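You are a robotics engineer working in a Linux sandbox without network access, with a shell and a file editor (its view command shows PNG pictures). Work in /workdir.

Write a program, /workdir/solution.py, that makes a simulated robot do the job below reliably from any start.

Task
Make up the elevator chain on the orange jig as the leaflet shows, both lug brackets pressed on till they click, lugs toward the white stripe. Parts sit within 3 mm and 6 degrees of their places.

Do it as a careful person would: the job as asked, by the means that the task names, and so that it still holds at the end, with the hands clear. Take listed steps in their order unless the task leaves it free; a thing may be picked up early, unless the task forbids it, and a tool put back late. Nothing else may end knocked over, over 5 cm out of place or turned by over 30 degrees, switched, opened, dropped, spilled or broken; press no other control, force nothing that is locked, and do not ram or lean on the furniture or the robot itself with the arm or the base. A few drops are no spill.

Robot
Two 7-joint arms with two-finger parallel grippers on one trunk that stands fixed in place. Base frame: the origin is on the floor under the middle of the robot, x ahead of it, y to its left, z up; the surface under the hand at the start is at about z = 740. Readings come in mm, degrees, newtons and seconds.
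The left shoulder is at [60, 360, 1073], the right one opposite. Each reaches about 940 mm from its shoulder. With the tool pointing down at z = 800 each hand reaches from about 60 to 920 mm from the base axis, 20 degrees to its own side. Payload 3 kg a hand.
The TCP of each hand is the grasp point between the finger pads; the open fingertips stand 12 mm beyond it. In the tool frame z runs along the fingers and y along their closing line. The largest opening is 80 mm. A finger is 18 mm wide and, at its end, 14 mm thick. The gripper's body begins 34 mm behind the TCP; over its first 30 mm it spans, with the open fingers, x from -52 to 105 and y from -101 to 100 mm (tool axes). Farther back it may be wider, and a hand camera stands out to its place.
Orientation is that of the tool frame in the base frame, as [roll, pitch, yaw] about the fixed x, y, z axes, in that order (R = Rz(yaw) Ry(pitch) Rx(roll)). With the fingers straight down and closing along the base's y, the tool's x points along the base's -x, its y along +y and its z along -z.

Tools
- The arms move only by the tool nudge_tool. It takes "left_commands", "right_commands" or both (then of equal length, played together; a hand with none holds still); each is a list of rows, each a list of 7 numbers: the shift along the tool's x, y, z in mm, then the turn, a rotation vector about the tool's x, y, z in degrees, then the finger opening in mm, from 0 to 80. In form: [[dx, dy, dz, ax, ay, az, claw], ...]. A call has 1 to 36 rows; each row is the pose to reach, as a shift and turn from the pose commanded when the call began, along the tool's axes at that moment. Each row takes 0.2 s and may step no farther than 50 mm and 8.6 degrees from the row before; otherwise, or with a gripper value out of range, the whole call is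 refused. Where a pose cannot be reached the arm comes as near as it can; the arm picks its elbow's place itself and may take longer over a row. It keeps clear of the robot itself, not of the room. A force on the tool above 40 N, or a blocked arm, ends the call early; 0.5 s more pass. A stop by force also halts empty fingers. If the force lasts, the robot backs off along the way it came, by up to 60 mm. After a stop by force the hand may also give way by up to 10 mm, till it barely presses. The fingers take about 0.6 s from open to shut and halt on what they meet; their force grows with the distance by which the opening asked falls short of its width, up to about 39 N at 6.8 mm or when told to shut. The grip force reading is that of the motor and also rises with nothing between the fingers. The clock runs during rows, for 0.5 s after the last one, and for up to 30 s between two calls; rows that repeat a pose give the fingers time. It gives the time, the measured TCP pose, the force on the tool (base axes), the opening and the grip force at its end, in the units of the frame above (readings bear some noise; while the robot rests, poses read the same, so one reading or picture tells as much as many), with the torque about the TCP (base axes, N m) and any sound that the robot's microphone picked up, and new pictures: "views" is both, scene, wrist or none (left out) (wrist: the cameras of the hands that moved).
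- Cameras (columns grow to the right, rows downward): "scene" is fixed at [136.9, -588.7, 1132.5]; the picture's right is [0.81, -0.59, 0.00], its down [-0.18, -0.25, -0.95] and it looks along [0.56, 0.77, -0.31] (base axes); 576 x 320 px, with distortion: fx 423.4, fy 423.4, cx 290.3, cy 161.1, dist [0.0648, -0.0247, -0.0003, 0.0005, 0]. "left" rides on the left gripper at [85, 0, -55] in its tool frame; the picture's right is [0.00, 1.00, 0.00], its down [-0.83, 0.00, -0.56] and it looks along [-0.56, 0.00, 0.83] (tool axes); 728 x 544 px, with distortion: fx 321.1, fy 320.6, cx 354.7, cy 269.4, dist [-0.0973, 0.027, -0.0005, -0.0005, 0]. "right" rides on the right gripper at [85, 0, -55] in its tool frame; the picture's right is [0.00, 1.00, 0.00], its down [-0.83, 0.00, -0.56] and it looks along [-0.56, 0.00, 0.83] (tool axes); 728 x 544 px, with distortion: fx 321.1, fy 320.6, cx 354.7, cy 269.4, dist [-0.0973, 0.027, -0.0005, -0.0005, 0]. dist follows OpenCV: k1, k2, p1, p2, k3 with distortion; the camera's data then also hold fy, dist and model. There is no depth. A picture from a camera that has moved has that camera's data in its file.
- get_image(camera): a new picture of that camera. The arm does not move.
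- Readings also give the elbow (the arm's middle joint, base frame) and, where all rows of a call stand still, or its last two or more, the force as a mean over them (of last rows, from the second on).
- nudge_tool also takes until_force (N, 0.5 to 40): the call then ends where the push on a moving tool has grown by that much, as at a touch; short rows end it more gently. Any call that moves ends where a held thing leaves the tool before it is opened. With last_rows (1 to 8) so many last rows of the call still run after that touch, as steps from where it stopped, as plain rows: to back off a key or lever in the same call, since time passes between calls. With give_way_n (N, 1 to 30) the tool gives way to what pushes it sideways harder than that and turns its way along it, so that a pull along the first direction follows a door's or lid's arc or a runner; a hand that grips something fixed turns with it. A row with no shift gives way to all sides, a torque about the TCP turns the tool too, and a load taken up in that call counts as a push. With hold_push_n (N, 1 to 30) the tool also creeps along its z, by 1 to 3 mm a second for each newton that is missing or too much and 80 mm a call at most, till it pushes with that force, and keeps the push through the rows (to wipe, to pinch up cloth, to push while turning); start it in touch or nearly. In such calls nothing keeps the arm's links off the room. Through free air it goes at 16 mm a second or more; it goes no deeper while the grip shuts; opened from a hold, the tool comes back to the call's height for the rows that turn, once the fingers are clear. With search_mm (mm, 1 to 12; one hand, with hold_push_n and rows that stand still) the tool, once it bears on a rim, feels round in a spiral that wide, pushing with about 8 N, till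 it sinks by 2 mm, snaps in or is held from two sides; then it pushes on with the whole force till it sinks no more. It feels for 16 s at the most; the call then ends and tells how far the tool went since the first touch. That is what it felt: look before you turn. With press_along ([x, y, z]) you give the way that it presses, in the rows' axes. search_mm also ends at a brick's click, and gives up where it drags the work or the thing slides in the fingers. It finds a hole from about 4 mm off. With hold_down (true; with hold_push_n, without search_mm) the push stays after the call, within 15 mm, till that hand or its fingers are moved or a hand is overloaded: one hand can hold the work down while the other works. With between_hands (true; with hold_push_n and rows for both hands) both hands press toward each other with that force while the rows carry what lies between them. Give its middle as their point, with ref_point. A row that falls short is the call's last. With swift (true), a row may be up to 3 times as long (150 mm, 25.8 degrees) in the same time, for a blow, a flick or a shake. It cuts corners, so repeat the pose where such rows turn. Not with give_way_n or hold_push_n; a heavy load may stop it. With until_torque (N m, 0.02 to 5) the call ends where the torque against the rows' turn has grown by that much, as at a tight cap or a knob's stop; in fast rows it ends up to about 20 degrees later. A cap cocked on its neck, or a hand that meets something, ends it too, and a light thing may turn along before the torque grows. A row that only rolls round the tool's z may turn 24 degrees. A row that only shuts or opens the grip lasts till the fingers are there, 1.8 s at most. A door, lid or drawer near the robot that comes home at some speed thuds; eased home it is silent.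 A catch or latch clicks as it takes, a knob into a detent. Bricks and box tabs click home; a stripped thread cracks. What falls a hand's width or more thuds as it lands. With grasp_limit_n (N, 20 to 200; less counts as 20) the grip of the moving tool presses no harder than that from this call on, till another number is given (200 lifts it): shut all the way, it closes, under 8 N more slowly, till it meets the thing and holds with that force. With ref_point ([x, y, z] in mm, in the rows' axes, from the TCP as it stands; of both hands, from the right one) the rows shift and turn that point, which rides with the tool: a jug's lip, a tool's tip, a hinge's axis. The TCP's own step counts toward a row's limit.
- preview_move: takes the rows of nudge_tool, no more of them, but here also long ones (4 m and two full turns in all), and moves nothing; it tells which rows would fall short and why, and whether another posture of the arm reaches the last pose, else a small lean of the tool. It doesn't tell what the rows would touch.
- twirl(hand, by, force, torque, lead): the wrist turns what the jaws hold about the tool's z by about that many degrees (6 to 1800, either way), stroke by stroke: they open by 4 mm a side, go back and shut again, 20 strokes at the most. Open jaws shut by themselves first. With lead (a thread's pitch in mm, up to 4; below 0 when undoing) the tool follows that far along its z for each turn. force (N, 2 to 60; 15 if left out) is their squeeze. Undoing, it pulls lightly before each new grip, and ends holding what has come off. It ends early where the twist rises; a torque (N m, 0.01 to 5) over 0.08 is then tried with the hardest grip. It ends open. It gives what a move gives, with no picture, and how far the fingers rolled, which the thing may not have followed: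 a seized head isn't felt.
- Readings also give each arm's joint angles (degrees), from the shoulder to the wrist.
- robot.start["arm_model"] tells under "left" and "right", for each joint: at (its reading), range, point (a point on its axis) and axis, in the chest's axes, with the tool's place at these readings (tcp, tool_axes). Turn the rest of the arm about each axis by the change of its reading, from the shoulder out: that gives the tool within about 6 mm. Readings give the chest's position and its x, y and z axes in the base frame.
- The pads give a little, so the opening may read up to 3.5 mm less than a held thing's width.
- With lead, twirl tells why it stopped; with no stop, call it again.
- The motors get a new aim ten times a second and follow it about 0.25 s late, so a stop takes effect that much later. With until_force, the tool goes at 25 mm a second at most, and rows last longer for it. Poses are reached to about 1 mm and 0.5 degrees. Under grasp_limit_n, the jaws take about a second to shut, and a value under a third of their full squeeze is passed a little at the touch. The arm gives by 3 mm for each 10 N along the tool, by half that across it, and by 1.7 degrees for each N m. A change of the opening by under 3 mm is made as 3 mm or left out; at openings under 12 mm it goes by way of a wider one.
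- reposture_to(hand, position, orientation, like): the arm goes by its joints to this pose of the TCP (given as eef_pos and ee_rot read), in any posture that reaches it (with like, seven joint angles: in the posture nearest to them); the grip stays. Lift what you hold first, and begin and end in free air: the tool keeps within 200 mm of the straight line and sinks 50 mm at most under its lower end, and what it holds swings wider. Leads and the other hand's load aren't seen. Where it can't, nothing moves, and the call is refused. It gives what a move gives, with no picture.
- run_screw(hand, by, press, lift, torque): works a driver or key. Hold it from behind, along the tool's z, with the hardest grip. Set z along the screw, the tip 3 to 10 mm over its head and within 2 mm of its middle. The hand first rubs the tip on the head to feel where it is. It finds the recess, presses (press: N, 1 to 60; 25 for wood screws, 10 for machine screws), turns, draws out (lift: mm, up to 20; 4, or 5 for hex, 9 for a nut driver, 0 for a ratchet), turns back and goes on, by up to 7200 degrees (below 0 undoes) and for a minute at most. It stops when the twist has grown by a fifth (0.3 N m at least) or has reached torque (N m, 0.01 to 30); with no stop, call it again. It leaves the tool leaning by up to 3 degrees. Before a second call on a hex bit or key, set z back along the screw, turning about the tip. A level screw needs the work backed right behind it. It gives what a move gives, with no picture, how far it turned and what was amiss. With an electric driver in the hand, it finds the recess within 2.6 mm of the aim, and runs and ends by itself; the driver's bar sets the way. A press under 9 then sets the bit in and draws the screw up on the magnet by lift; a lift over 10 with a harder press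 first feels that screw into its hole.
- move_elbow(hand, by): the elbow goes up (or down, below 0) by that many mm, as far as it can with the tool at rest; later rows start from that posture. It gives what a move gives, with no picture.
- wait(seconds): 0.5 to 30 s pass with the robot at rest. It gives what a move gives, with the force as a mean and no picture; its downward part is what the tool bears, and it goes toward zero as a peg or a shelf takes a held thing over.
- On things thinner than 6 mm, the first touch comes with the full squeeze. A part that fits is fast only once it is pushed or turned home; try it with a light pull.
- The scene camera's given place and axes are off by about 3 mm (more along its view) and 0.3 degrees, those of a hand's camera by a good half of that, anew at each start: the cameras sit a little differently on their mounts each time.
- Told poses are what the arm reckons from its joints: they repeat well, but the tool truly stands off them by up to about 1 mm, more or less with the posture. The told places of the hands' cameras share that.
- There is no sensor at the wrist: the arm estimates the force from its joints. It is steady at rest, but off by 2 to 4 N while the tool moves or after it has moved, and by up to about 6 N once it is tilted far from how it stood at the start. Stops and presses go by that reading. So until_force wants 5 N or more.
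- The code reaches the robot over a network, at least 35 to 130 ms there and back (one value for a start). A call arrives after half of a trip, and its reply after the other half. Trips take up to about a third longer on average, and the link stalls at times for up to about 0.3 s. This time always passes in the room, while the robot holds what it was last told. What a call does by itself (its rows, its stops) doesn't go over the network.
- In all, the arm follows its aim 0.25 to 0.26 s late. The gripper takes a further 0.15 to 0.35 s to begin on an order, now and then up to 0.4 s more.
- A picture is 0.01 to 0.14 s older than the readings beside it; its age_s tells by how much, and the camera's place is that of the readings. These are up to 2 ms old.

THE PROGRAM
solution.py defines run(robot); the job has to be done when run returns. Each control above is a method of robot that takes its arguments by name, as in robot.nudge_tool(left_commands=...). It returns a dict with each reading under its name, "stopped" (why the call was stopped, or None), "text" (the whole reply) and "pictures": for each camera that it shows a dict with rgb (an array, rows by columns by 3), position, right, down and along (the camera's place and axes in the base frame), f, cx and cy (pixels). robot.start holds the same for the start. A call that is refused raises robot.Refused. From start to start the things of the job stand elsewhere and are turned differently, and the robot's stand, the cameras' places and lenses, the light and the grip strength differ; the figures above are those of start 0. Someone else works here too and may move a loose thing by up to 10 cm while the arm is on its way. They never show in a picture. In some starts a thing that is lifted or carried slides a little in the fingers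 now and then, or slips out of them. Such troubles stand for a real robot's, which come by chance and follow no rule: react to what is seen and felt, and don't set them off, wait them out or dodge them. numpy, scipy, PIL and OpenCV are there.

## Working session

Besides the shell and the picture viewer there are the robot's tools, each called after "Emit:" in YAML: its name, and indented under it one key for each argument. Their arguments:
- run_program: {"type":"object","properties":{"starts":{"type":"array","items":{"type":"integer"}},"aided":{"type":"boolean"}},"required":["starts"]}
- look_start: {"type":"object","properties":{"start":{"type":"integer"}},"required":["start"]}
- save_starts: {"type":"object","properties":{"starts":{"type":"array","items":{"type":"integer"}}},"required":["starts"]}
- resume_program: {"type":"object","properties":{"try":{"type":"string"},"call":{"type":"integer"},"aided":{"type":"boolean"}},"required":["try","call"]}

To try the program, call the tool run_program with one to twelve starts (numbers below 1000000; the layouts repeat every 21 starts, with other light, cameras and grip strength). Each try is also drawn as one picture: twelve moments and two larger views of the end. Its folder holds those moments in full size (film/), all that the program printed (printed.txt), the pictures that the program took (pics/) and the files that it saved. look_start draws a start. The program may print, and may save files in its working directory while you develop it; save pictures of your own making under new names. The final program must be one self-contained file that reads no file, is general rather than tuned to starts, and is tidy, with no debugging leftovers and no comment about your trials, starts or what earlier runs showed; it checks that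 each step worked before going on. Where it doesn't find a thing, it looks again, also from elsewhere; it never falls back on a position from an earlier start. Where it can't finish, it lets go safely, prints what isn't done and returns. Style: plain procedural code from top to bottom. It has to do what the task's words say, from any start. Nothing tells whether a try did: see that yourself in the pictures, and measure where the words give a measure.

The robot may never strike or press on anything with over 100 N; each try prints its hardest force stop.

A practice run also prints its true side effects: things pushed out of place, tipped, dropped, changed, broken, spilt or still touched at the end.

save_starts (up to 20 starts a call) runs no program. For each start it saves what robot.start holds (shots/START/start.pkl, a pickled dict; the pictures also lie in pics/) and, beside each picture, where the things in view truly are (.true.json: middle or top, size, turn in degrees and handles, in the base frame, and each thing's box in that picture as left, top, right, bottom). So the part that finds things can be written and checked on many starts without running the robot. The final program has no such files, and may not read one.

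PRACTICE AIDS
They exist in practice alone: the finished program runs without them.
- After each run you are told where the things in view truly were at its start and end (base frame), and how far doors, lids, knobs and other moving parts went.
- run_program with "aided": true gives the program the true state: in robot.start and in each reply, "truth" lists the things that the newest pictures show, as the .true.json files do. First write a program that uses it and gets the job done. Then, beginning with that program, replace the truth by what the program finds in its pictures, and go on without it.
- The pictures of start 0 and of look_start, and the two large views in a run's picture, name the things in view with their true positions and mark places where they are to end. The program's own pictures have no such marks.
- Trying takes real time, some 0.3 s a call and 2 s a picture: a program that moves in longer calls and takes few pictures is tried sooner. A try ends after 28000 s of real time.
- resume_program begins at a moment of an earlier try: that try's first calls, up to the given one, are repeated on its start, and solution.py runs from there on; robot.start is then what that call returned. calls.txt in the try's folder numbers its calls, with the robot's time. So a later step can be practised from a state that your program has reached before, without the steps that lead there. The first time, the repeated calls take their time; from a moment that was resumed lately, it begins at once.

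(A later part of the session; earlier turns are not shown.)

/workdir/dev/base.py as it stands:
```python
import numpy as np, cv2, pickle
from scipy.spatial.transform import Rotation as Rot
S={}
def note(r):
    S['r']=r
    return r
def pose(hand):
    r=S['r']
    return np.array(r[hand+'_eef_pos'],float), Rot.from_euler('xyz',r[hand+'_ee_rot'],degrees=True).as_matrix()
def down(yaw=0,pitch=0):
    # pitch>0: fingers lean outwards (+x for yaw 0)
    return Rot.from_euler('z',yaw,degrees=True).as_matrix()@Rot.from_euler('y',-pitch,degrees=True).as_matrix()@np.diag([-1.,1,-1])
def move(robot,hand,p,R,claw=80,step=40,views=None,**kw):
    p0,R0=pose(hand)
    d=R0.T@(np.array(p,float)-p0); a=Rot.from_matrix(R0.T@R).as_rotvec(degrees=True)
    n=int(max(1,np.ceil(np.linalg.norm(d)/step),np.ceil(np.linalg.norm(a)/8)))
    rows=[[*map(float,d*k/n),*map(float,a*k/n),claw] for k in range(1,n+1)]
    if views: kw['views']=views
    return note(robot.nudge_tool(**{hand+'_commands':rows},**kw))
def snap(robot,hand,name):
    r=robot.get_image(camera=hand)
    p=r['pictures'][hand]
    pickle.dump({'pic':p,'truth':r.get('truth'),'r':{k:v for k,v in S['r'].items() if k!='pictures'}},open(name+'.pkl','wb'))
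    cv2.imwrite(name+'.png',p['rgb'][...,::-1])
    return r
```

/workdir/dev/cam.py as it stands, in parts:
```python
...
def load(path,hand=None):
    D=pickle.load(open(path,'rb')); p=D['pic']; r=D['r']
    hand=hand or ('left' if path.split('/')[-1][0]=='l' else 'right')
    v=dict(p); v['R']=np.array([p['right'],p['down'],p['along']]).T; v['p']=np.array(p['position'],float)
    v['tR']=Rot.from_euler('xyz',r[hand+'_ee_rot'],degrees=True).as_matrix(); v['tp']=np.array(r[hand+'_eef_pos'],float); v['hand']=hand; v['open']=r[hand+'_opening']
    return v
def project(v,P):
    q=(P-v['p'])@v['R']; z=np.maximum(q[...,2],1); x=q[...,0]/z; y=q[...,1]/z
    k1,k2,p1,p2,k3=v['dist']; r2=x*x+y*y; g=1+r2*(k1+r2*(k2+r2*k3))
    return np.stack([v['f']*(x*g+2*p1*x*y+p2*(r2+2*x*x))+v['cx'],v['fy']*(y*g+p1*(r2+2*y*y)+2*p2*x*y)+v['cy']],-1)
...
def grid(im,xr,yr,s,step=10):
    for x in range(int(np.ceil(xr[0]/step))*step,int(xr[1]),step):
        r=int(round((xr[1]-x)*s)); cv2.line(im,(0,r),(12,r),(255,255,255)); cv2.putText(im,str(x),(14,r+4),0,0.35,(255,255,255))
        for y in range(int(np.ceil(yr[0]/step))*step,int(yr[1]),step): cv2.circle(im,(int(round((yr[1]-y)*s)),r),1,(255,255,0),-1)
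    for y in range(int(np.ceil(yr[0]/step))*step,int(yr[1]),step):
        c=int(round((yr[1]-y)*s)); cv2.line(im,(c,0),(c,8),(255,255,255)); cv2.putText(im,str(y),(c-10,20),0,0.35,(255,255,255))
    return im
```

View /tmp/m.png

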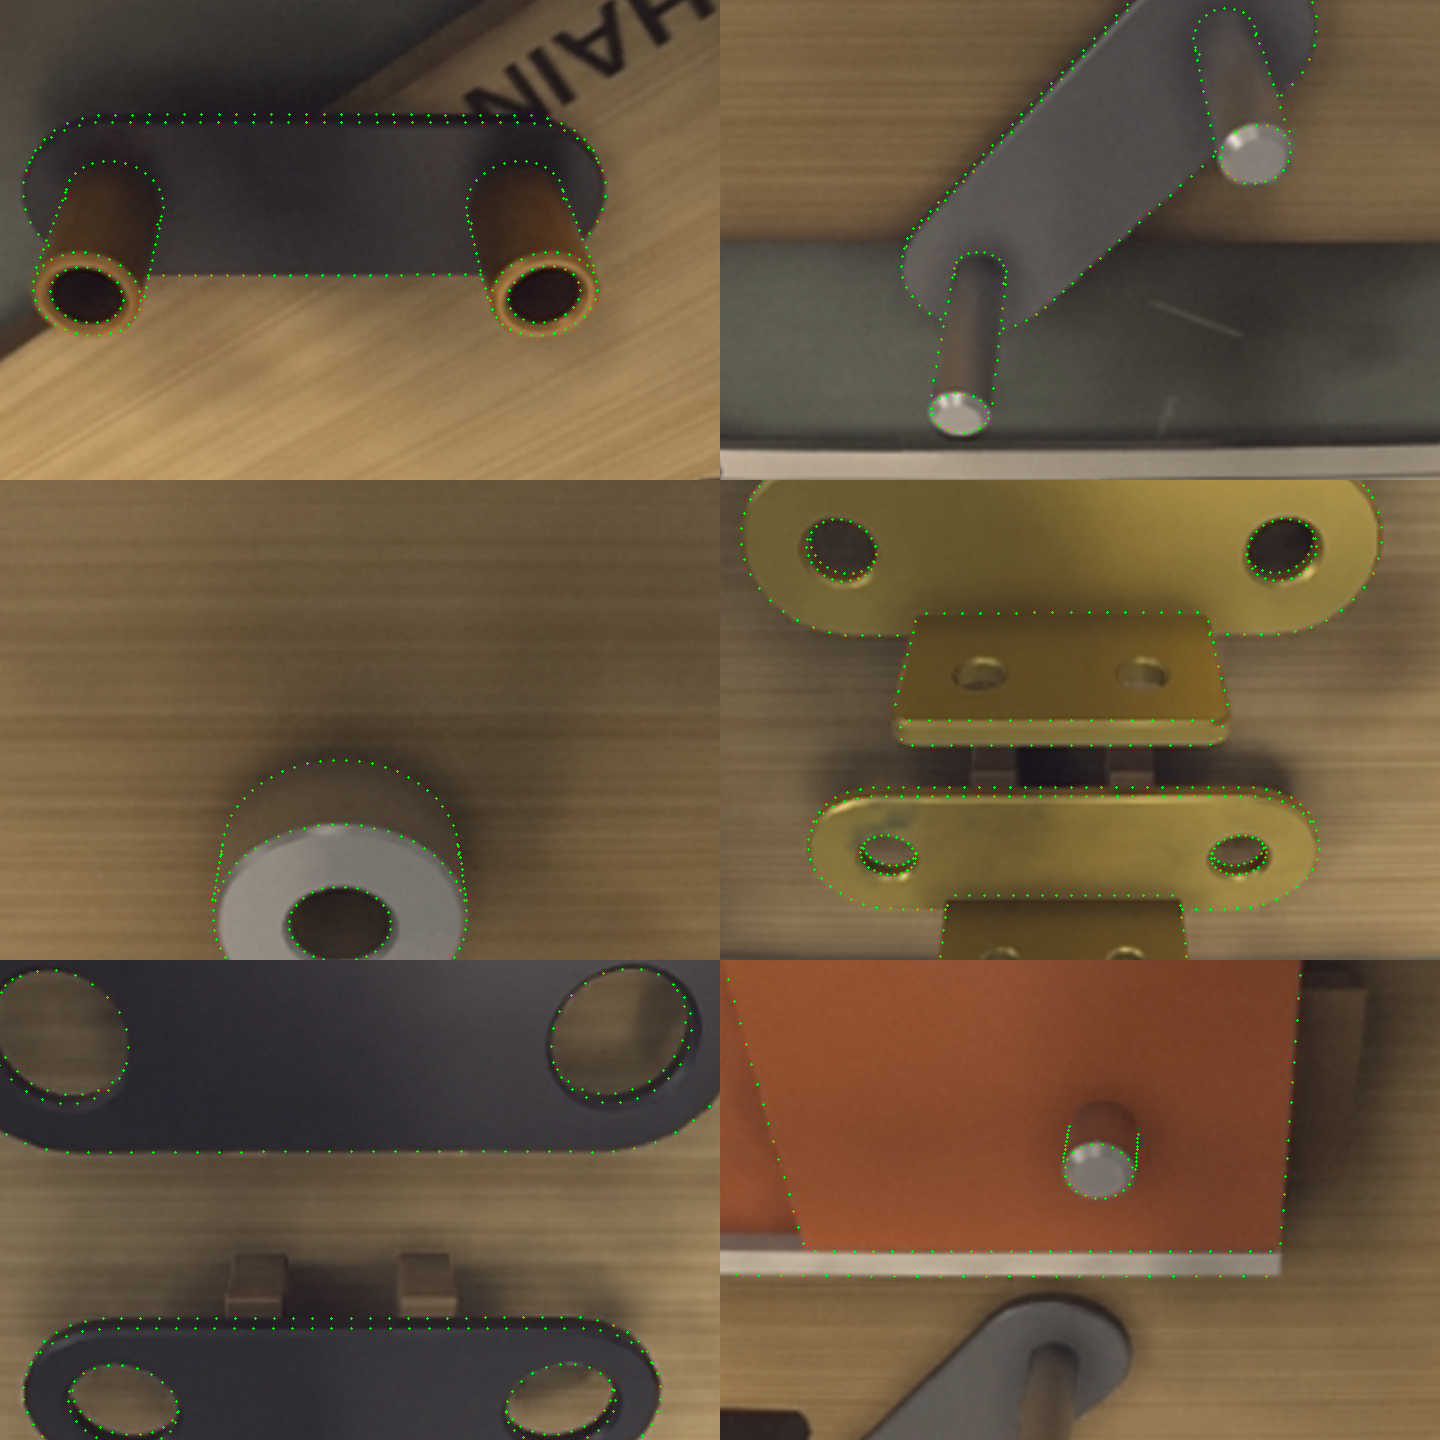

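```bash
cd /workdir; cat dev/base.py > solution.py; cat >> solution.py <<'E'
def run(robot):
    note(robot.start)
    move(robot,'left',[560,130,1000],down())
    k=0
    for ly,lo,(p,R) in [(0,80,([560,-80,1060],down(90,56))),(-90,80,([560,-50,1060],down(90,56))),(-90,20,([560,-50,1060],down(90,56))),(-90,80,([560,30,1010],down(90,56))),(-130,80,([560,10,1010],down(90,56))),(-180,80,([560,-20,1010],down(90,56))),(-180,80,([560,-80,1060],down(90,56))),(-90,80,([560,-10,930],down(90,80)))]:
        if k: move(robot,'right',[560,-100,1030],down(90,56))
        move(robot,'left',[560,130,1000],down(ly),claw=lo)
        r=move(robot,'right',p,R); print(r['text'][-300:])
        note(robot.wait(seconds=0.5))
        snap(robot,'right',f'r{k}'); k+=1
E
```

```text
(no output)
```

Emit:
run_program:
  starts: [3]

```text
start 3: the program ran to its end; ended at 42 s after 40 calls; force stops 0; side effects: none; picture: runs/005_start3/film.png
truly, at the start (base frame, mm): pin link middle [890.0, 206.0, 769.0], turned -62.0 degrees; pin link middle [763.0, 310.0, 773.0], turned -90.0 degrees; bush link middle [874.0, 376.0, 768.0], turned 165.0 degrees; inner sidebar middle [704.0, -230.0, 768.0], turned -90.0 degrees; bush link middle [718.0, 415.0, 760.0], turned 180.0 degrees; inner sidebar middle [648.0, -230.0, 768.0], turned -90.0 degrees; bush link middle [659.0, 149.0, 768.0], turned 7.0 degrees; inner sidebar middle [690.0, -100.0, 768.0], turned -90.0 degrees; chain roller middle [620.0, 215.0, 763.0], turned -90.0 degrees; chain roller middle [554.0, 161.0, 758.0], turned 130.0 degrees; chain roller middle [554.0, 294.0, 758.0], turned -114.0 degrees; chain roller middle [620.0, 5.0, 763.0], turned -90.0 degrees; chain roller middle [555.0, -111.0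, 758.0], turned 18.0 degrees; chain roller middle [842.0, 40.0, 763.0], turned 77.0 degrees; lug bracket middle [825.0, -230.0, 781.0], turned -90.0 degrees; lug bracket middle [763.0, -230.0, 781.0], turned -90.0 degrees
truly, at the end (base frame, mm): pin link middle [890.0, 206.0, 769.0], turned -62.0 degrees; pin link middle [763.0, 310.0, 773.0], turned -90.0 degrees; bush link middle [874.0, 376.0, 768.0], turned 165.0 degrees; inner sidebar middle [704.0, -230.0, 768.0], turned -90.0 degrees; bush link middle [718.0, 415.0, 760.0], turned 180.0 degrees; inner sidebar middle [648.0, -230.0, 768.0], turned -90.0 degrees; bush link middle [659.0, 149.0, 768.0], turned 7.0 degrees; inner sidebar middle [690.0, -100.0, 768.0], turned -90.0 degrees; chain roller middle [620.0, 215.0, 763.0], turned -90.0 degrees; chain roller middle [554.0, 161.0, 758.0], turned 130.0 degrees; chain roller middle [554.0, 294.0, 758.0], turned -114.0 degrees; chain roller middle [620.0, 5.0, 763.0], turned -90.0 degrees; chain roller middle [555.0, -111.0, 758.0], turned 18.0 degrees; chain roller middle [842.0, 40.0, 763.0], turned 77.0 degrees; lug bracket middle [825.0, -230.0, 781.0], turned -90.0 degrees; lug bracket middle [763.0, -230.0, 781.0], turned -90.0 degrees
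t_finger_force: 0.1
right_joint angles: [25.1, 1.7, -7.9, 127.1, 70.4, 57.4, -117.7]
right_elbow: [147.2, -332.0, 1386.1]
right joints allow a turn about the tool's z of: [230.0, -90.0]
chest position: [-0.2, -0.2, 1073.2]
chest axes: [[1.0, 0.0, 0.0001], [0.0, 1.0, 0.0001], [-0.0001, -0.0001, 1.0]]
.0
right_finger_force: 0.0
right_joint angles: [26.5, 3.0, -5.7, 125.6, 71.9, 54.6, -116.6]
right_elbow: [152.1, -323.0, 1384.0]
right joints allow a turn about the tool's z of: [230.0, -90.0]
chest position: [-0.1, -0.3, 1073.2]
chest axes: [[1.0, 0.0, 0.0], [0.0, 1.0, 0.0002], [0.0, -0.0002, 1.0]]
ht_finger_force: 0.0
right_joint angles: [25.9, 3.1, -5.2, 125.5, 71.8, 55.0, -116.3]
right_elbow: [152.8, -322.9, 1384.0]
right joints allow a turn about the tool's z of: [230.0, -90.0]
chest position: [0.0, -0.3, 1073.2]
chest axes: [[1.0, 0.0, -0.0001], [0.0, 1.0, 0.0002], [0.0001, -0.0002, 1.0]]
.0
right_finger_force: 0.1
right_joint angles: [29.6, 12.8, 0.2, 120.2, 80.0, 46.9, -119.6]
right_elbow: [191.2, -284.9, 1362.9]
right joints allow a turn about the tool's z of: [230.0, -80.0]
chest position: [-0.1, -0.3, 1073.2]
chest axes: [[1.0, 0.0, 0.0], [0.0, 1.0, 0.0002], [0.0, -0.0002, 1.0]]
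.0
right_finger_force: 0.1
right_joint angles: [27.2, 11.3, 0.7, 122.0, 78.8, 48.1, -120.3]
right_elbow: [187.0, -293.8, 1367.0]
right joints allow a turn about the tool's z of: [240.0, -80.0]
chest position: [-0.2, -0.3, 1073.2]
chest axes: [[1.0, 0.0, 0.0], [0.0, 1.0, 0.0002], [0.0, -0.0002, 1.0]]
0.0
right_finger_force: 0.1
right_joint angles: [24.4, 9.5, 0.2, 124.4, 77.6, 50.5, -122.0]
right_elbow: [182.1, -305.1, 1370.9]
right joints allow a turn about the tool's z of: [240.0, -80.0]
chest position: [-0.1, -0.2, 1073.2]
chest axes: [[1.0, 0.0, 0.0], [0.0, 1.0, 0.0001], [0.0, -0.0001, 1.0]]
ht_finger_force: 0.1
right_joint angles: [20.1, 1.5, -2.8, 127.4, 70.6, 57.0, -117.8]
right_elbow: [147.0, -333.0, 1386.9]
right joints allow a turn about the tool's z of: [230.0, -90.0]
chest position: [0.0, -0.2, 1073.2]
chest axes: [[1.0, 0.0, -0.0001], [0.0, 1.0, 0.0001], [0.0001, -0.0001, 1.0]]
_finger_force: 0.1
right_joint angles: [22.4, 25.1, -3.4, 123.2, 101.6, 72.5, -147.8]
right_elbow: [254.9, -285.1, 1324.0]
right joints allow a turn about the tool's z of: [260.0, -60.0]
chest position: [0.1, -0.1, 1073.2]
chest axes: [[1.0, 0.0001, -0.0002], [-0.0001, 1.0, 0.0], [0.0002, 0.0, 1.0]]
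```

```bash
cd /workdir/dev; cat > /tmp/c.py <<'E'
import sys; sys.path.insert(0,'.')
from cam import *
def plane(f,ax,ur,wr,s):
    v=load(f); r=pickle.load(open(f,'rb'))['r']; R=Rot.from_euler('xyz',r['left_ee_rot'],degrees=True).as_matrix(); p=np.array(r['left_eef_pos'])
    W,U=np.meshgrid(np.arange(wr[1],wr[0],-1/s),np.arange(ur[1],ur[0],-1/s),indexing='ij')
    P=np.zeros(W.shape+(3,)); P[...,ax]=U; P[...,2]=-W
    uv=project(v,P@R.T+p).astype(np.float32)
    return grid(cv2.remap(v['rgb'][...,::-1],uv[...,0],uv[...,1],cv2.INTER_CUBIC),wr,ur,s,20 if s<6 else 10)
d='../runs/005_start3/'
a=[plane(d+'r0.pkl',0,(-110,130),(-20,200),3),plane(d+'r1.pkl',1,(-120,120),(-20,200),3),plane(d+'r5.pkl',0,(-110,130),(-20,200),3),plane(d+'r3.pkl',1,(-10,86),(-20,68),7.5)]
a=[cv2.resize(i,(720,660)) for i in a]
cv2.imwrite('/tmp/m.png',np.vstack([np.hstack(a[:2]),np.hstack(a[2:])]))
ims=[cv2.imread(d+f'r{n}.png')[::-1,::-1] for n in (0,2,4,7)]
cv2.imwrite(f'/tmp/m1.png',np.vstack([np.hstack(ims[:2]),np.hstack(ims[2:])]))
E
python3 /tmp/c.py
```

```text
(no output)
```

View /tmp/m.png

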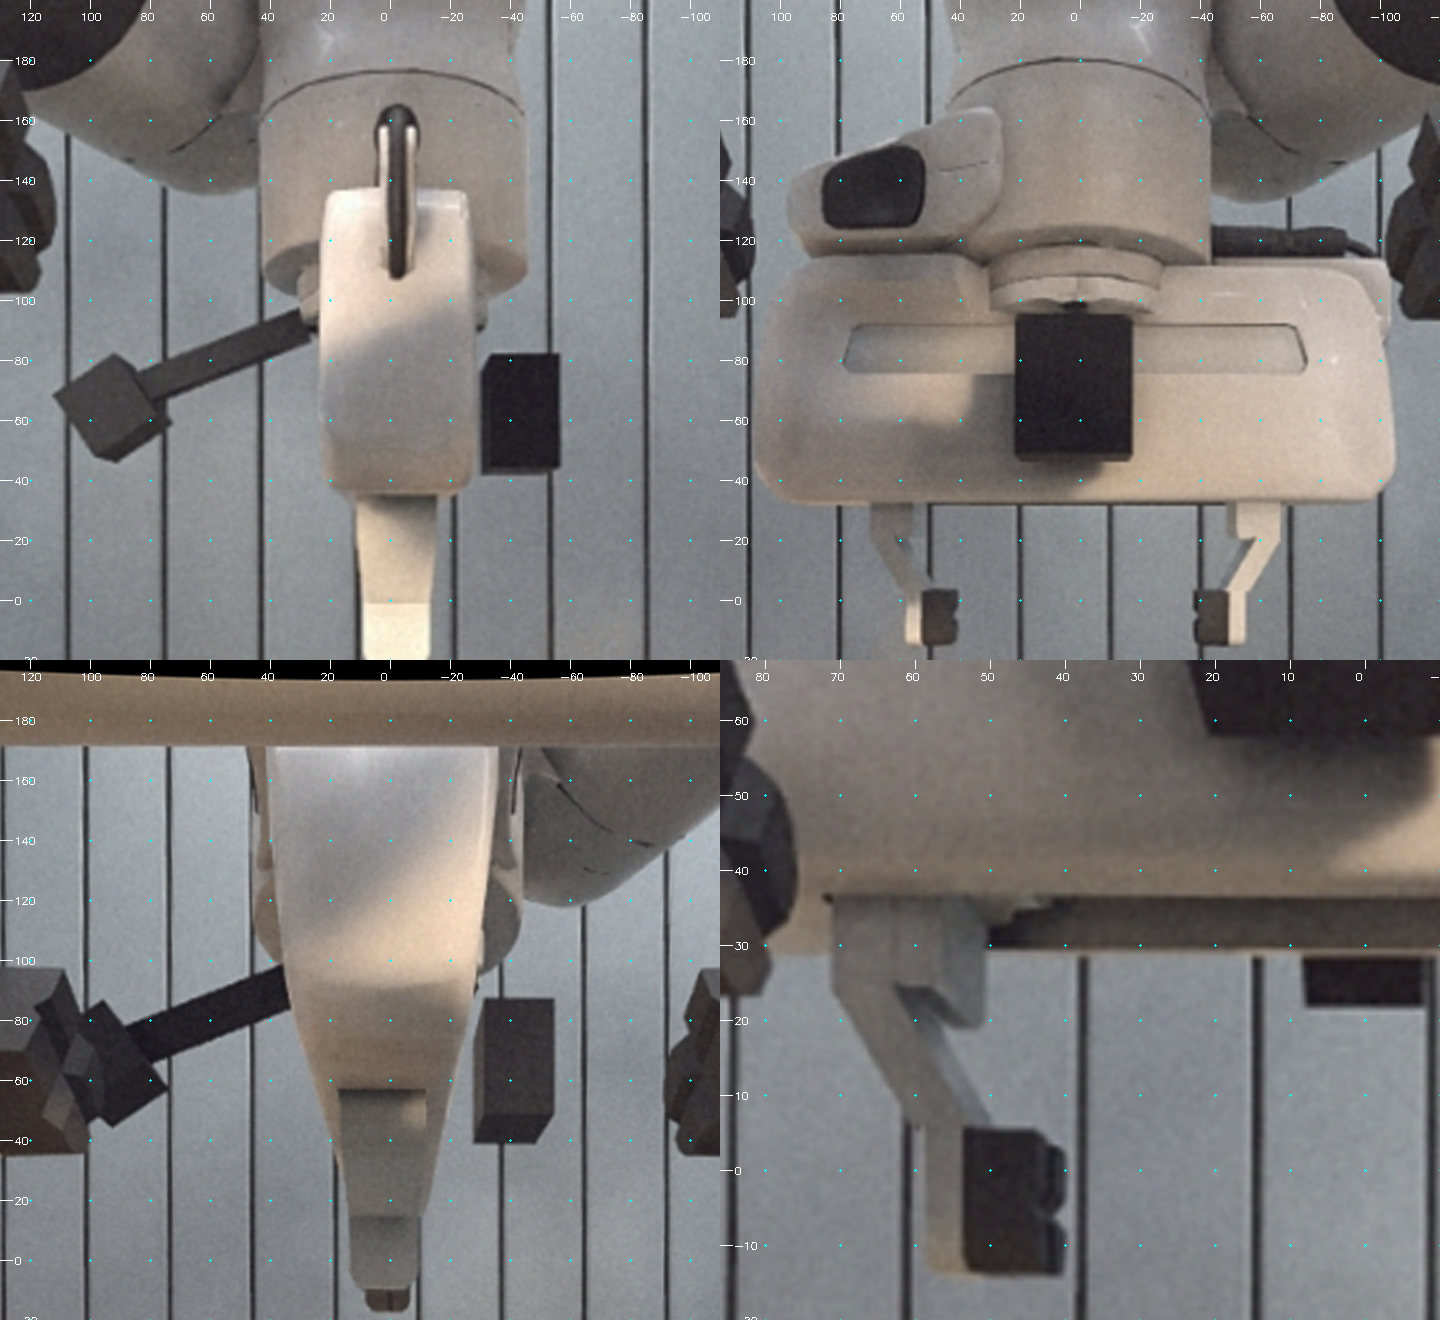

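View /tmp/m1.png

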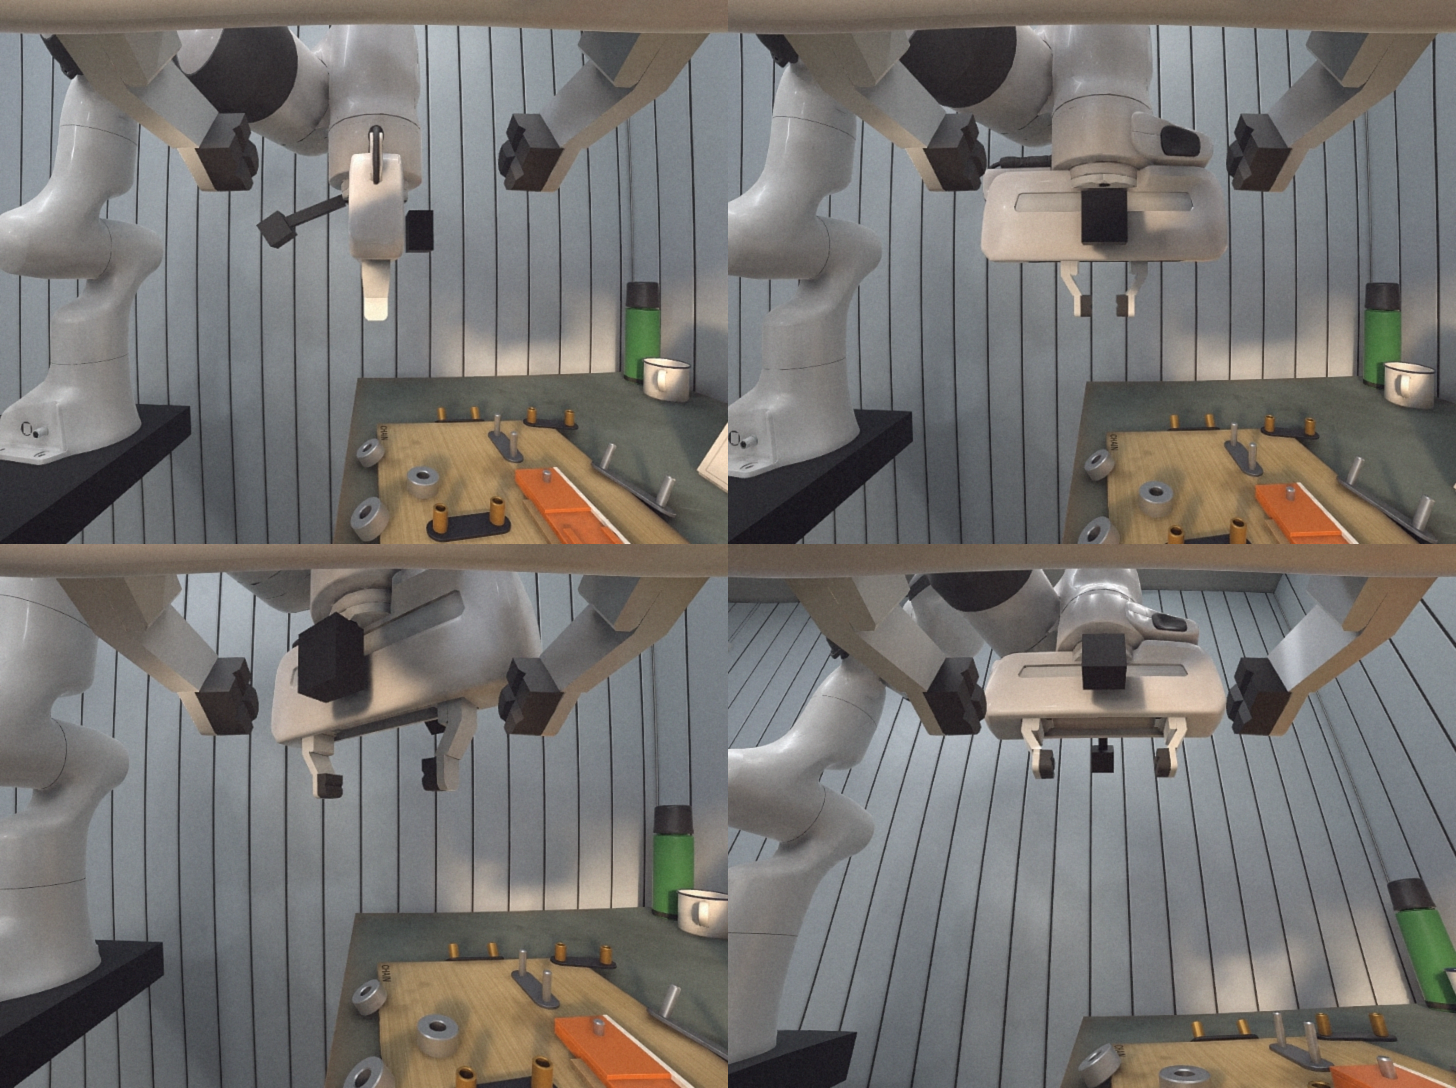

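```bash
cd /workdir; cat dev/base.py > solution.py; cat >> solution.py <<'E'
np.set_printoptions(suppress=True,precision=2,linewidth=200)
def run(robot):
    note(robot.start)
    def err(tag,p,R,h='left'):
        q,Q=pose(h); print(tag,q-p,Rot.from_matrix(Q@R.T).as_rotvec(degrees=True),S['r'][h+'_ft_force'],S['r']['clock'],S['r']['stopped'])
    for p,R in [([640,200,830],down()),([770,50,830],down(-90)),([760,-60,830],down(0,22))]:
        p=np.array(p,float)
        for k in range(4):
            move(robot,'left',p,R); err('go',p,R)
        note(robot.wait(seconds=1)); err('wait',p,R)
        for d in [[0,0,-3],[0,0,-3],[0,0,-3],[0,0,-10],[.5,0,0],[-.5,0,0],[0,.5,0],[0,-.5,0],[0,0,10],[0,0,-10]]:
            p=p+d; move(robot,'left',p,R,step=3); err(str(d),p,R)
    move(robot,'left',[640,200,830],down())
    move(robot,'left',[640,200,775],down(),claw=30)
    for uf in (5,8):
        r=move(robot,'left',[640,200,755],down(),claw=30,step=1.5,until_force=uf); print(r['text'])
        r=note(robot.wait(seconds=1)); print(r['left_eef_pos'],r['left_ft_force'])
        r=note(robot.nudge_tool(left_commands=[[0,0,0,0,0,0,30]]));print(r['left_eef_pos'],r['left_ft_force'])
        r=note(robot.nudge_tool(left_commands=[[0,0,-1,0,0,0,30]]));print(r['left_eef_pos'],r['left_ft_force'])
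        r=note(robot.nudge_tool(left_commands=[[0,0,-1,0,0,0,30]]));print(r['left_eef_pos'],r['left_ft_force'])
        r=note(robot.nudge_tool(left_commands=[[0,0,-8,0,0,0,30]]));print(r['left_eef_pos'],r['left_ft_force'])
    r=move(robot,'left',[640,200,768],down(),claw=30)
    for k in range(8):
        r=note(robot.nudge_tool(left_commands=[[0,0,.7,0,0,0,30]]));print(r['left_eef_pos'],r['left_ft_force'])
    move(robot,'left',[640,200,830],down(),claw=30)
E
```

```text
(no output)
```

Emit:
run_program:
  starts: [0]

```text
start 0: the program ran to its end; ended at 74 s after 69 calls; force stops 0; side effects: none; picture: runs/006_start0/film.png
truly, at the start (base frame, mm): pin link middle [816.0, 469.0, 764.0], turned 0.0 degrees; pin link middle [855.0, 215.0, 773.0], turned -41.0 degrees; bush link middle [571.0, 362.0, 768.0], turned -128.0 degrees; inner sidebar middle [704.0, -180.0, 768.0], turned -90.0 degrees; bush link middle [698.0, 462.0, 765.0], turned -49.0 degrees; inner sidebar middle [648.0, -180.0, 768.0], turned -90.0 degrees; bush link middle [544.0, 38.0, 754.0], turned 93.0 degrees; inner sidebar middle [690.0, -50.0, 768.0], turned -90.0 degrees; chain roller middle [855.0, 94.0, 763.0], turned 143.0 degrees; chain roller middle [551.0, 185.0, 757.0], turned 102.0 degrees; chain roller middle [699.0, 249.0, 763.0], turned -61.0 degrees; chain roller middle [845.0, -40.0, 763.0], turned 95.0 degrees; chain roller middle [554.0, -118.0, 758.0], turned 103.0 degrees; chain roller middle [602.0, -35.0, 763.0], turned 119.0 degrees; lug bracket middle [825.0, -180.0, 781.0], turned -90.0 degrees; lug bracket middle [763.0, -180.0, 781.0], turned -90.0 degrees
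truly, at the end (base frame, mm): pin link middle [816.0, 469.0, 764.0], turned 0.0 degrees; pin link middle [855.0, 215.0, 773.0], turned -41.0 degrees; bush link middle [571.0, 362.0, 768.0], turned -128.0 degrees; inner sidebar middle [704.0, -180.0, 768.0], turned -90.0 degrees; bush link middle [698.0, 462.0, 765.0], turned -49.0 degrees; inner sidebar middle [648.0, -180.0, 768.0], turned -90.0 degrees; bush link middle [544.0, 38.0, 754.0], turned 93.0 degrees; inner sidebar middle [690.0, -50.0, 768.0], turned -90.0 degrees; chain roller middle [855.0, 94.0, 763.0], turned 143.0 degrees; chain roller middle [551.0, 185.0, 757.0], turned 102.0 degrees; chain roller middle [699.0, 249.0, 763.0], turned -61.0 degrees; chain roller middle [845.0, -40.0, 763.0], turned 95.0 degrees; chain roller middle [554.0, -118.0, 758.0], turned 103.0 degrees; chain roller middle [602.0, -35.0, 763.0], turned 119.0 degrees; lug bracket middle [825.0, -180.0, 781.0], turned -90.0 degrees; lug bracket middle [763.0, -180.0, 781.0], turned -90.0 degrees
, 199.8, 766.5]
left_ee_rot: [179.9, 0.2, 179.9]
left_ft_force: [0.5, -0.2, 0.1]
left_wrist_torque: [0.13, 0.03, -0.01]
left_opening: 29.8
left_finger_force: 0.0
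left_joint angles: [13.6, 37.7, 1.7, 114.1, -2.6, 28.1, 17.1]
left_elbow: [311.1, 297.0, 1271.8]
right_eef_pos: [547.2, -197.0, 1083.9]
right_ee_rot: [-180.0, 0.0, 179.9]
right_ft_force: [0.0, 0.5, -0.5]
right_wrist_torque: [-0.12, -0.02, 0.05]
right_opening: 80.0
right_finger_force: 0.0
right_joint angles: [12.8, -6.3, 5.6, 124.0, 0.7, 62.3, 18.0]
right_elbow: [104.1, -342.2, 1396.1]
left joints allow a turn about the tool's z of: [260.0, -140.0]
chest position: [0.1, 0.1, 1072.9]
chest axes: [[1.0, 0.0, 0.0], [0.0, 1.0, 0.0], [0.0, 0.0, 1.0]]
stopped in row 9 (left hand): the force on the tool changed by as much as was asked; the commanded pose now lies on the row's line, as far along as the tool got
[639.6, 199.6, 766.5] [0.5, -0.6, 0.0]
[639.6, 199.6, 766.5] [0.5, -0.6, -0.1]
[639.7, 199.6, 767.5] [0.6, -0.9, 0.0]
[639.7, 199.5, 768.8] [0.4, -1.0, -1.0]
[639.4, 200.0, 776.0] [0.0, 0.6, -1.4]
clock: 61.9
left_eef_pos: [639.7, 199.5, 766.4]
left_ee_rot: [179.9, 0.2, 179.9]
left_ft_force: [-0.2, -1.2, -0.5]
left_wrist_torque: [0.07, -0.09, -0.03]
left_opening: 29.8
left_finger_force: 0.1
left_joint angles: [13.7, 37.8, 1.7, 114.0, -2.6, 28.2, 17.2]
left_elbow: [311.1, 296.1, 1271.8]
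right_eef_pos: [547.2, -197.0, 1083.9]
right_ee_rot: [-180.0, 0.0, 179.9]
right_ft_force: [-0.1, 0.4, -0.4]
right_wrist_torque: [-0.12, -0.07, 0.03]
right_opening: 80.0
right_finger_force: 0.0
right_joint angles: [12.8, -6.3, 5.6, 124.0, 0.7, 62.3, 18.0]
right_elbow: [104.1, -342.2, 1396.1]
left joints allow a turn about the tool's z of: [260.0, -140.0]
chest position: [0.1, 0.1, 1072.9]
chest axes: [[1.0, 0.0, 0.0], [0.0, 1.0, 0.0], [0.0, 0.0, 1.0]]
stopped in row 11 (left hand): the force on the tool changed by as much as was asked; the commanded pose now lies on the row's line, as far along as the tool got
[640.5, 200.1, 766.3] [-0.4, -1.5, -0.2]
[640.5, 200.1, 766.3] [-0.4, -1.4, -0.2]
[640.4, 200.1, 767.6] [0.2, -2.0, -0.7]
[640.7, 200.1, 768.6] [0.5, -1.5, -0.6]
[640.9, 200.0, 776.0] [0.6, -0.3, -0.7]
[639.0, 199.6, 767.9] [0.8, -0.4, 0.0]
[639.1, 199.3, 766.8] [0.2, -0.6, 0.6]
[639.1, 199.2, 766.3] [0.1, -0.9, 1.9]
[639.1, 199.2, 766.3] [-0.1, -0.8, 3.2]
[639.3, 199.4, 766.4] [-0.9, -0.5, 5.2]
[639.3, 199.4, 766.4] [-1.1, -0.4, 5.7]
[639.3, 199.4, 766.4] [-2.1, 0.0, 7.9]
[639.3, 199.4, 766.4] [-3.0, 0.3, 10.0]
```

```bash
cd /workdir; grep -v "^right\|^chest\|elbow\|joint" runs/006_start0/printed.txt
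```

```text
go [-0.1  0.3  0.8] [-0.  0. -0.] [0.6, 0.5, -0.8] 2.0 None
go [-0.2 -0.3 -1.1] [-0.  0. -0.] [0.4, -0.8, -1.5] 2.8 None
go [-0.3 -0.2 -0.2] [-0.  0. -0.] [0.3, -0.9, -0.6] 3.5 None
go [ 0.6  1.  -0.1] [-0.  0. -0.] [0.8, 0.2, -0.2] 4.3 None
wait [ 0.6  0.9 -0.1] [-0.  0. -0.] [0.7, 0.2, -0.2] 5.8 None
[0, 0, -3] [-0.3 -0.6  0.5] [-0.  0. -0.] [0.5, -0.3, -1.1] 6.8 None
[0, 0, -3] [0.5 0.3 0.2] [-0.  0. -0.] [-0.6, -0.5, 0.0] 7.7 None
[0, 0, -3] [-0.4 -0.7 -0.2] [-0.  0. -0.] [0.8, -1.2, 0.0] 8.7 None
[0, 0, -10] [0.2 0.1 0.5] [-0.  0. -0.] [-0.2, -0.1, 1.1] 10.0 None
[0.5, 0, 0] [-0.2  0.  -0.7] [-0.  0. -0.] [0.0, -0.9, 0.6] 10.8 None
[-0.5, 0, 0] [ 0.4 -0.1  0.6] [-0.  0. -0.] [-0.6, 0.7, -1.0] 11.5 None
[0, 0.5, 0] [-0.1  0.9 -0.6] [-0.  0. -0.] [-0.9, -0.2, -0.3] 12.3 None
[0, -0.5, 0] [ 0.2 -0.2  0.6] [-0.  0. -0.] [-0.4, -0.2, -0.8] 13.1 None
[0, 0, 10] [-0.3 -0.8 -0.4] [-0.  0. -0.] [1.1, -0.5, -1.6] 14.4 None
[0, 0, -10] [ 0.   0.9 -0.3] [-0.  0. -0.] [0.1, -0.7, -0.4] 15.8 None
go [ 0.4 -0.1  0.3] [-0.1  0.1 -0.1] [-0.8, -0.3, 0.4] 18.7 None
go [ 0.2 -0.4  0.2] [-0.1  0.1  0.1] [0.0, 0.1, -0.6] 19.5 None
go [-0.5  0.5 -0.2] [ 0.3 -0.2 -0. ] [0.6, -1.4, -0.9] 20.2 None
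go [-0.2 -0.7  0.2] [-0.1  0.1  0.1] [-0.9, -1.3, 0.4] 21.0 None
wait [-0.1 -0.5  0.2] [-0.1  0.1  0.1] [-0.7, -1.2, 0.3] 22.5 None
[0, 0, -3] [0.5 0.6 0.1] [-0.1  0.1  0.1] [-0.2, -1.3, -0.7] 23.5 None
[0, 0, -3] [-0.2 -0.4 -0.6] [-0.1  0.1 -0. ] [-0.2, -0.7, -0.9] 24.4 None
[0, 0, -3] [-0.4 -0.6  0.3] [ 0.3 -0.2 -0. ] [-0.3, -1.5, -0.8] 25.2 None
[0, 0, -10] [ 0.1  0.8 -0.2] [-0.1  0.1  0.1] [-0.3, 0.4, -0.5] 26.6 None
[0.5, 0, 0] [-0.2 -0.2 -0.2] [-0.1  0.1 -0.3] [0.5, -1.0, -1.4] 27.3 None
[-0.5, 0, 0] [0.6 0.1 0.3] [ 0.3 -0.2 -0. ] [0.3, -1.4, -0.1] 28.1 None
[0, 0.5, 0] [-0.2  0.3  0.4] [-0.1  0.1 -0. ] [-0.1, -1.4, -0.1] 28.8 None
[0, -0.5, 0] [ 0.1 -0.9 -0.7] [-0.1  0.1 -0. ] [1.2, -0.4, -1.1] 29.6 None
[0, 0, 10] [-0.3  0.7  0.6] [-0.1  0.1 -0. ] [1.0, -1.5, 0.5] 30.9 None
[0, 0, -10] [-0.2  0.  -0.3] [ 0.  -0.3 -0. ] [1.5, -0.7, -0.7] 32.3 None
go [0.3 0.  0.1] [0.19 0.1  0.37] [0.0, 0.7, -0.9] 35.2 None
go [ 0.  -0.3  0.5] [-0.09 -0.4  -0.34] [-1.2, 0.3, -0.5] 36.0 None
go [ 0.  -0.2 -1.1] [0.28 0.1  0.11] [-0.4, -0.2, -0.7] 36.8 None
go [ 0.  -0.2  0.8] [-0.18  0.3  -0.37] [-1.2, 0.1, -1.8] 37.5 None
wait [0.1 0.1 0.7] [-0.18  0.4  -0.37] [-1.2, -0.2, -1.6] 39.1 None
[0, 0, -3] [-0.1  0.  -0.2] [-0.09 -0.4   0.16] [0.2, -1.3, -0.5] 40.0 None
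[0, 0, -3] [-0.2  0.  -0.4] [0.28 0.1  0.11] [0.1, 0.2, -0.7] 40.8 None
[0, 0, -3] [0.5 0.2 1. ] [-0.28 -0.1   0.09] [-1.6, 0.1, -1.5] 41.5 None
[0, 0, -10] [-0.8 -0.1 -0.4] [-0.28 -0.    0.09] [0.1, 0.4, -0.1] 42.9 None
[0.5, 0, 0] [ 0.1 -0.1 -0.1] [ 0.19 -0.   -0.33] [0.2, -0.3, -0.3] 43.6 None
[-0.5, 0, 0] [ 0.1  0.6 -0.1] [0.19 0.   0.27] [1.0, 0.2, -1.5] 44.4 None
[0, 0.5, 0] [-0.5 -0.9  0.1] [-0.09  0.2  -0.24] [-0.7, -0.1, -2.0] 45.1 None
[0, -0.5, 0] [ 1.   0.3 -0.4] [ 0.   0.2 -0.1] [0.1, 0.3, -0.9] 45.9 None
[0, 0, 10] [-0.3  0.1  0.5] [ 0.  -0.3  0.2] [1.4, 1.1, -0.2] 47.3 None
[0, 0, -10] [-0.1 -0.2 -0.3] [ 0.  -0.3  0.2] [-0.4, -1.4, 0.0] 48.6 None
clock: 54.7
left_eef_pos: [639.5, 199.8, 766.5]
left_ee_rot: [179.9, 0.2, 179.9]
left_ft_force: [0.5, -0.2, 0.1]
left_wrist_torque: [0.13, 0.03, -0.01]
left_opening: 29.8
left_finger_force: 0.0
stopped in row 9 (left hand): the force on the tool changed by as much as was asked; the commanded pose now lies on the row's line, as far along as the tool got
[639.6, 199.6, 766.5] [0.5, -0.6, 0.0]
[639.6, 199.6, 766.5] [0.5, -0.6, -0.1]
[639.7, 199.6, 767.5] [0.6, -0.9, 0.0]
[639.7, 199.5, 768.8] [0.4, -1.0, -1.0]
[639.4, 200.0, 776.0] [0.0, 0.6, -1.4]
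clock: 61.9
left_eef_pos: [639.7, 199.5, 766.4]
left_ee_rot: [179.9, 0.2, 179.9]
left_ft_force: [-0.2, -1.2, -0.5]
left_wrist_torque: [0.07, -0.09, -0.03]
left_opening: 29.8
left_finger_force: 0.1
stopped in row 11 (left hand): the force on the tool changed by as much as was asked; the commanded pose now lies on the row's line, as far along as the tool got
[640.5, 200.1, 766.3] [-0.4, -1.5, -0.2]
[640.5, 200.1, 766.3] [-0.4, -1.4, -0.2]
[640.4, 200.1, 767.6] [0.2, -2.0, -0.7]
[640.7, 200.1, 768.6] [0.5, -1.5, -0.6]
[640.9, 200.0, 776.0] [0.6, -0.3, -0.7]
[639.0, 199.6, 767.9] [0.8, -0.4, 0.0]
[639.1, 199.3, 766.8] [0.2, -0.6, 0.6]
[639.1, 199.2, 766.3] [0.1, -0.9, 1.9]
[639.1, 199.2, 766.3] [-0.1, -0.8, 3.2]
[639.3, 199.4, 766.4] [-0.9, -0.5, 5.2]
[639.3, 199.4, 766.4] [-1.1, -0.4, 5.7]
[639.3, 199.4, 766.4] [-2.1, 0.0, 7.9]
[639.3, 199.4, 766.4] [-3.0, 0.3, 10.0]
```

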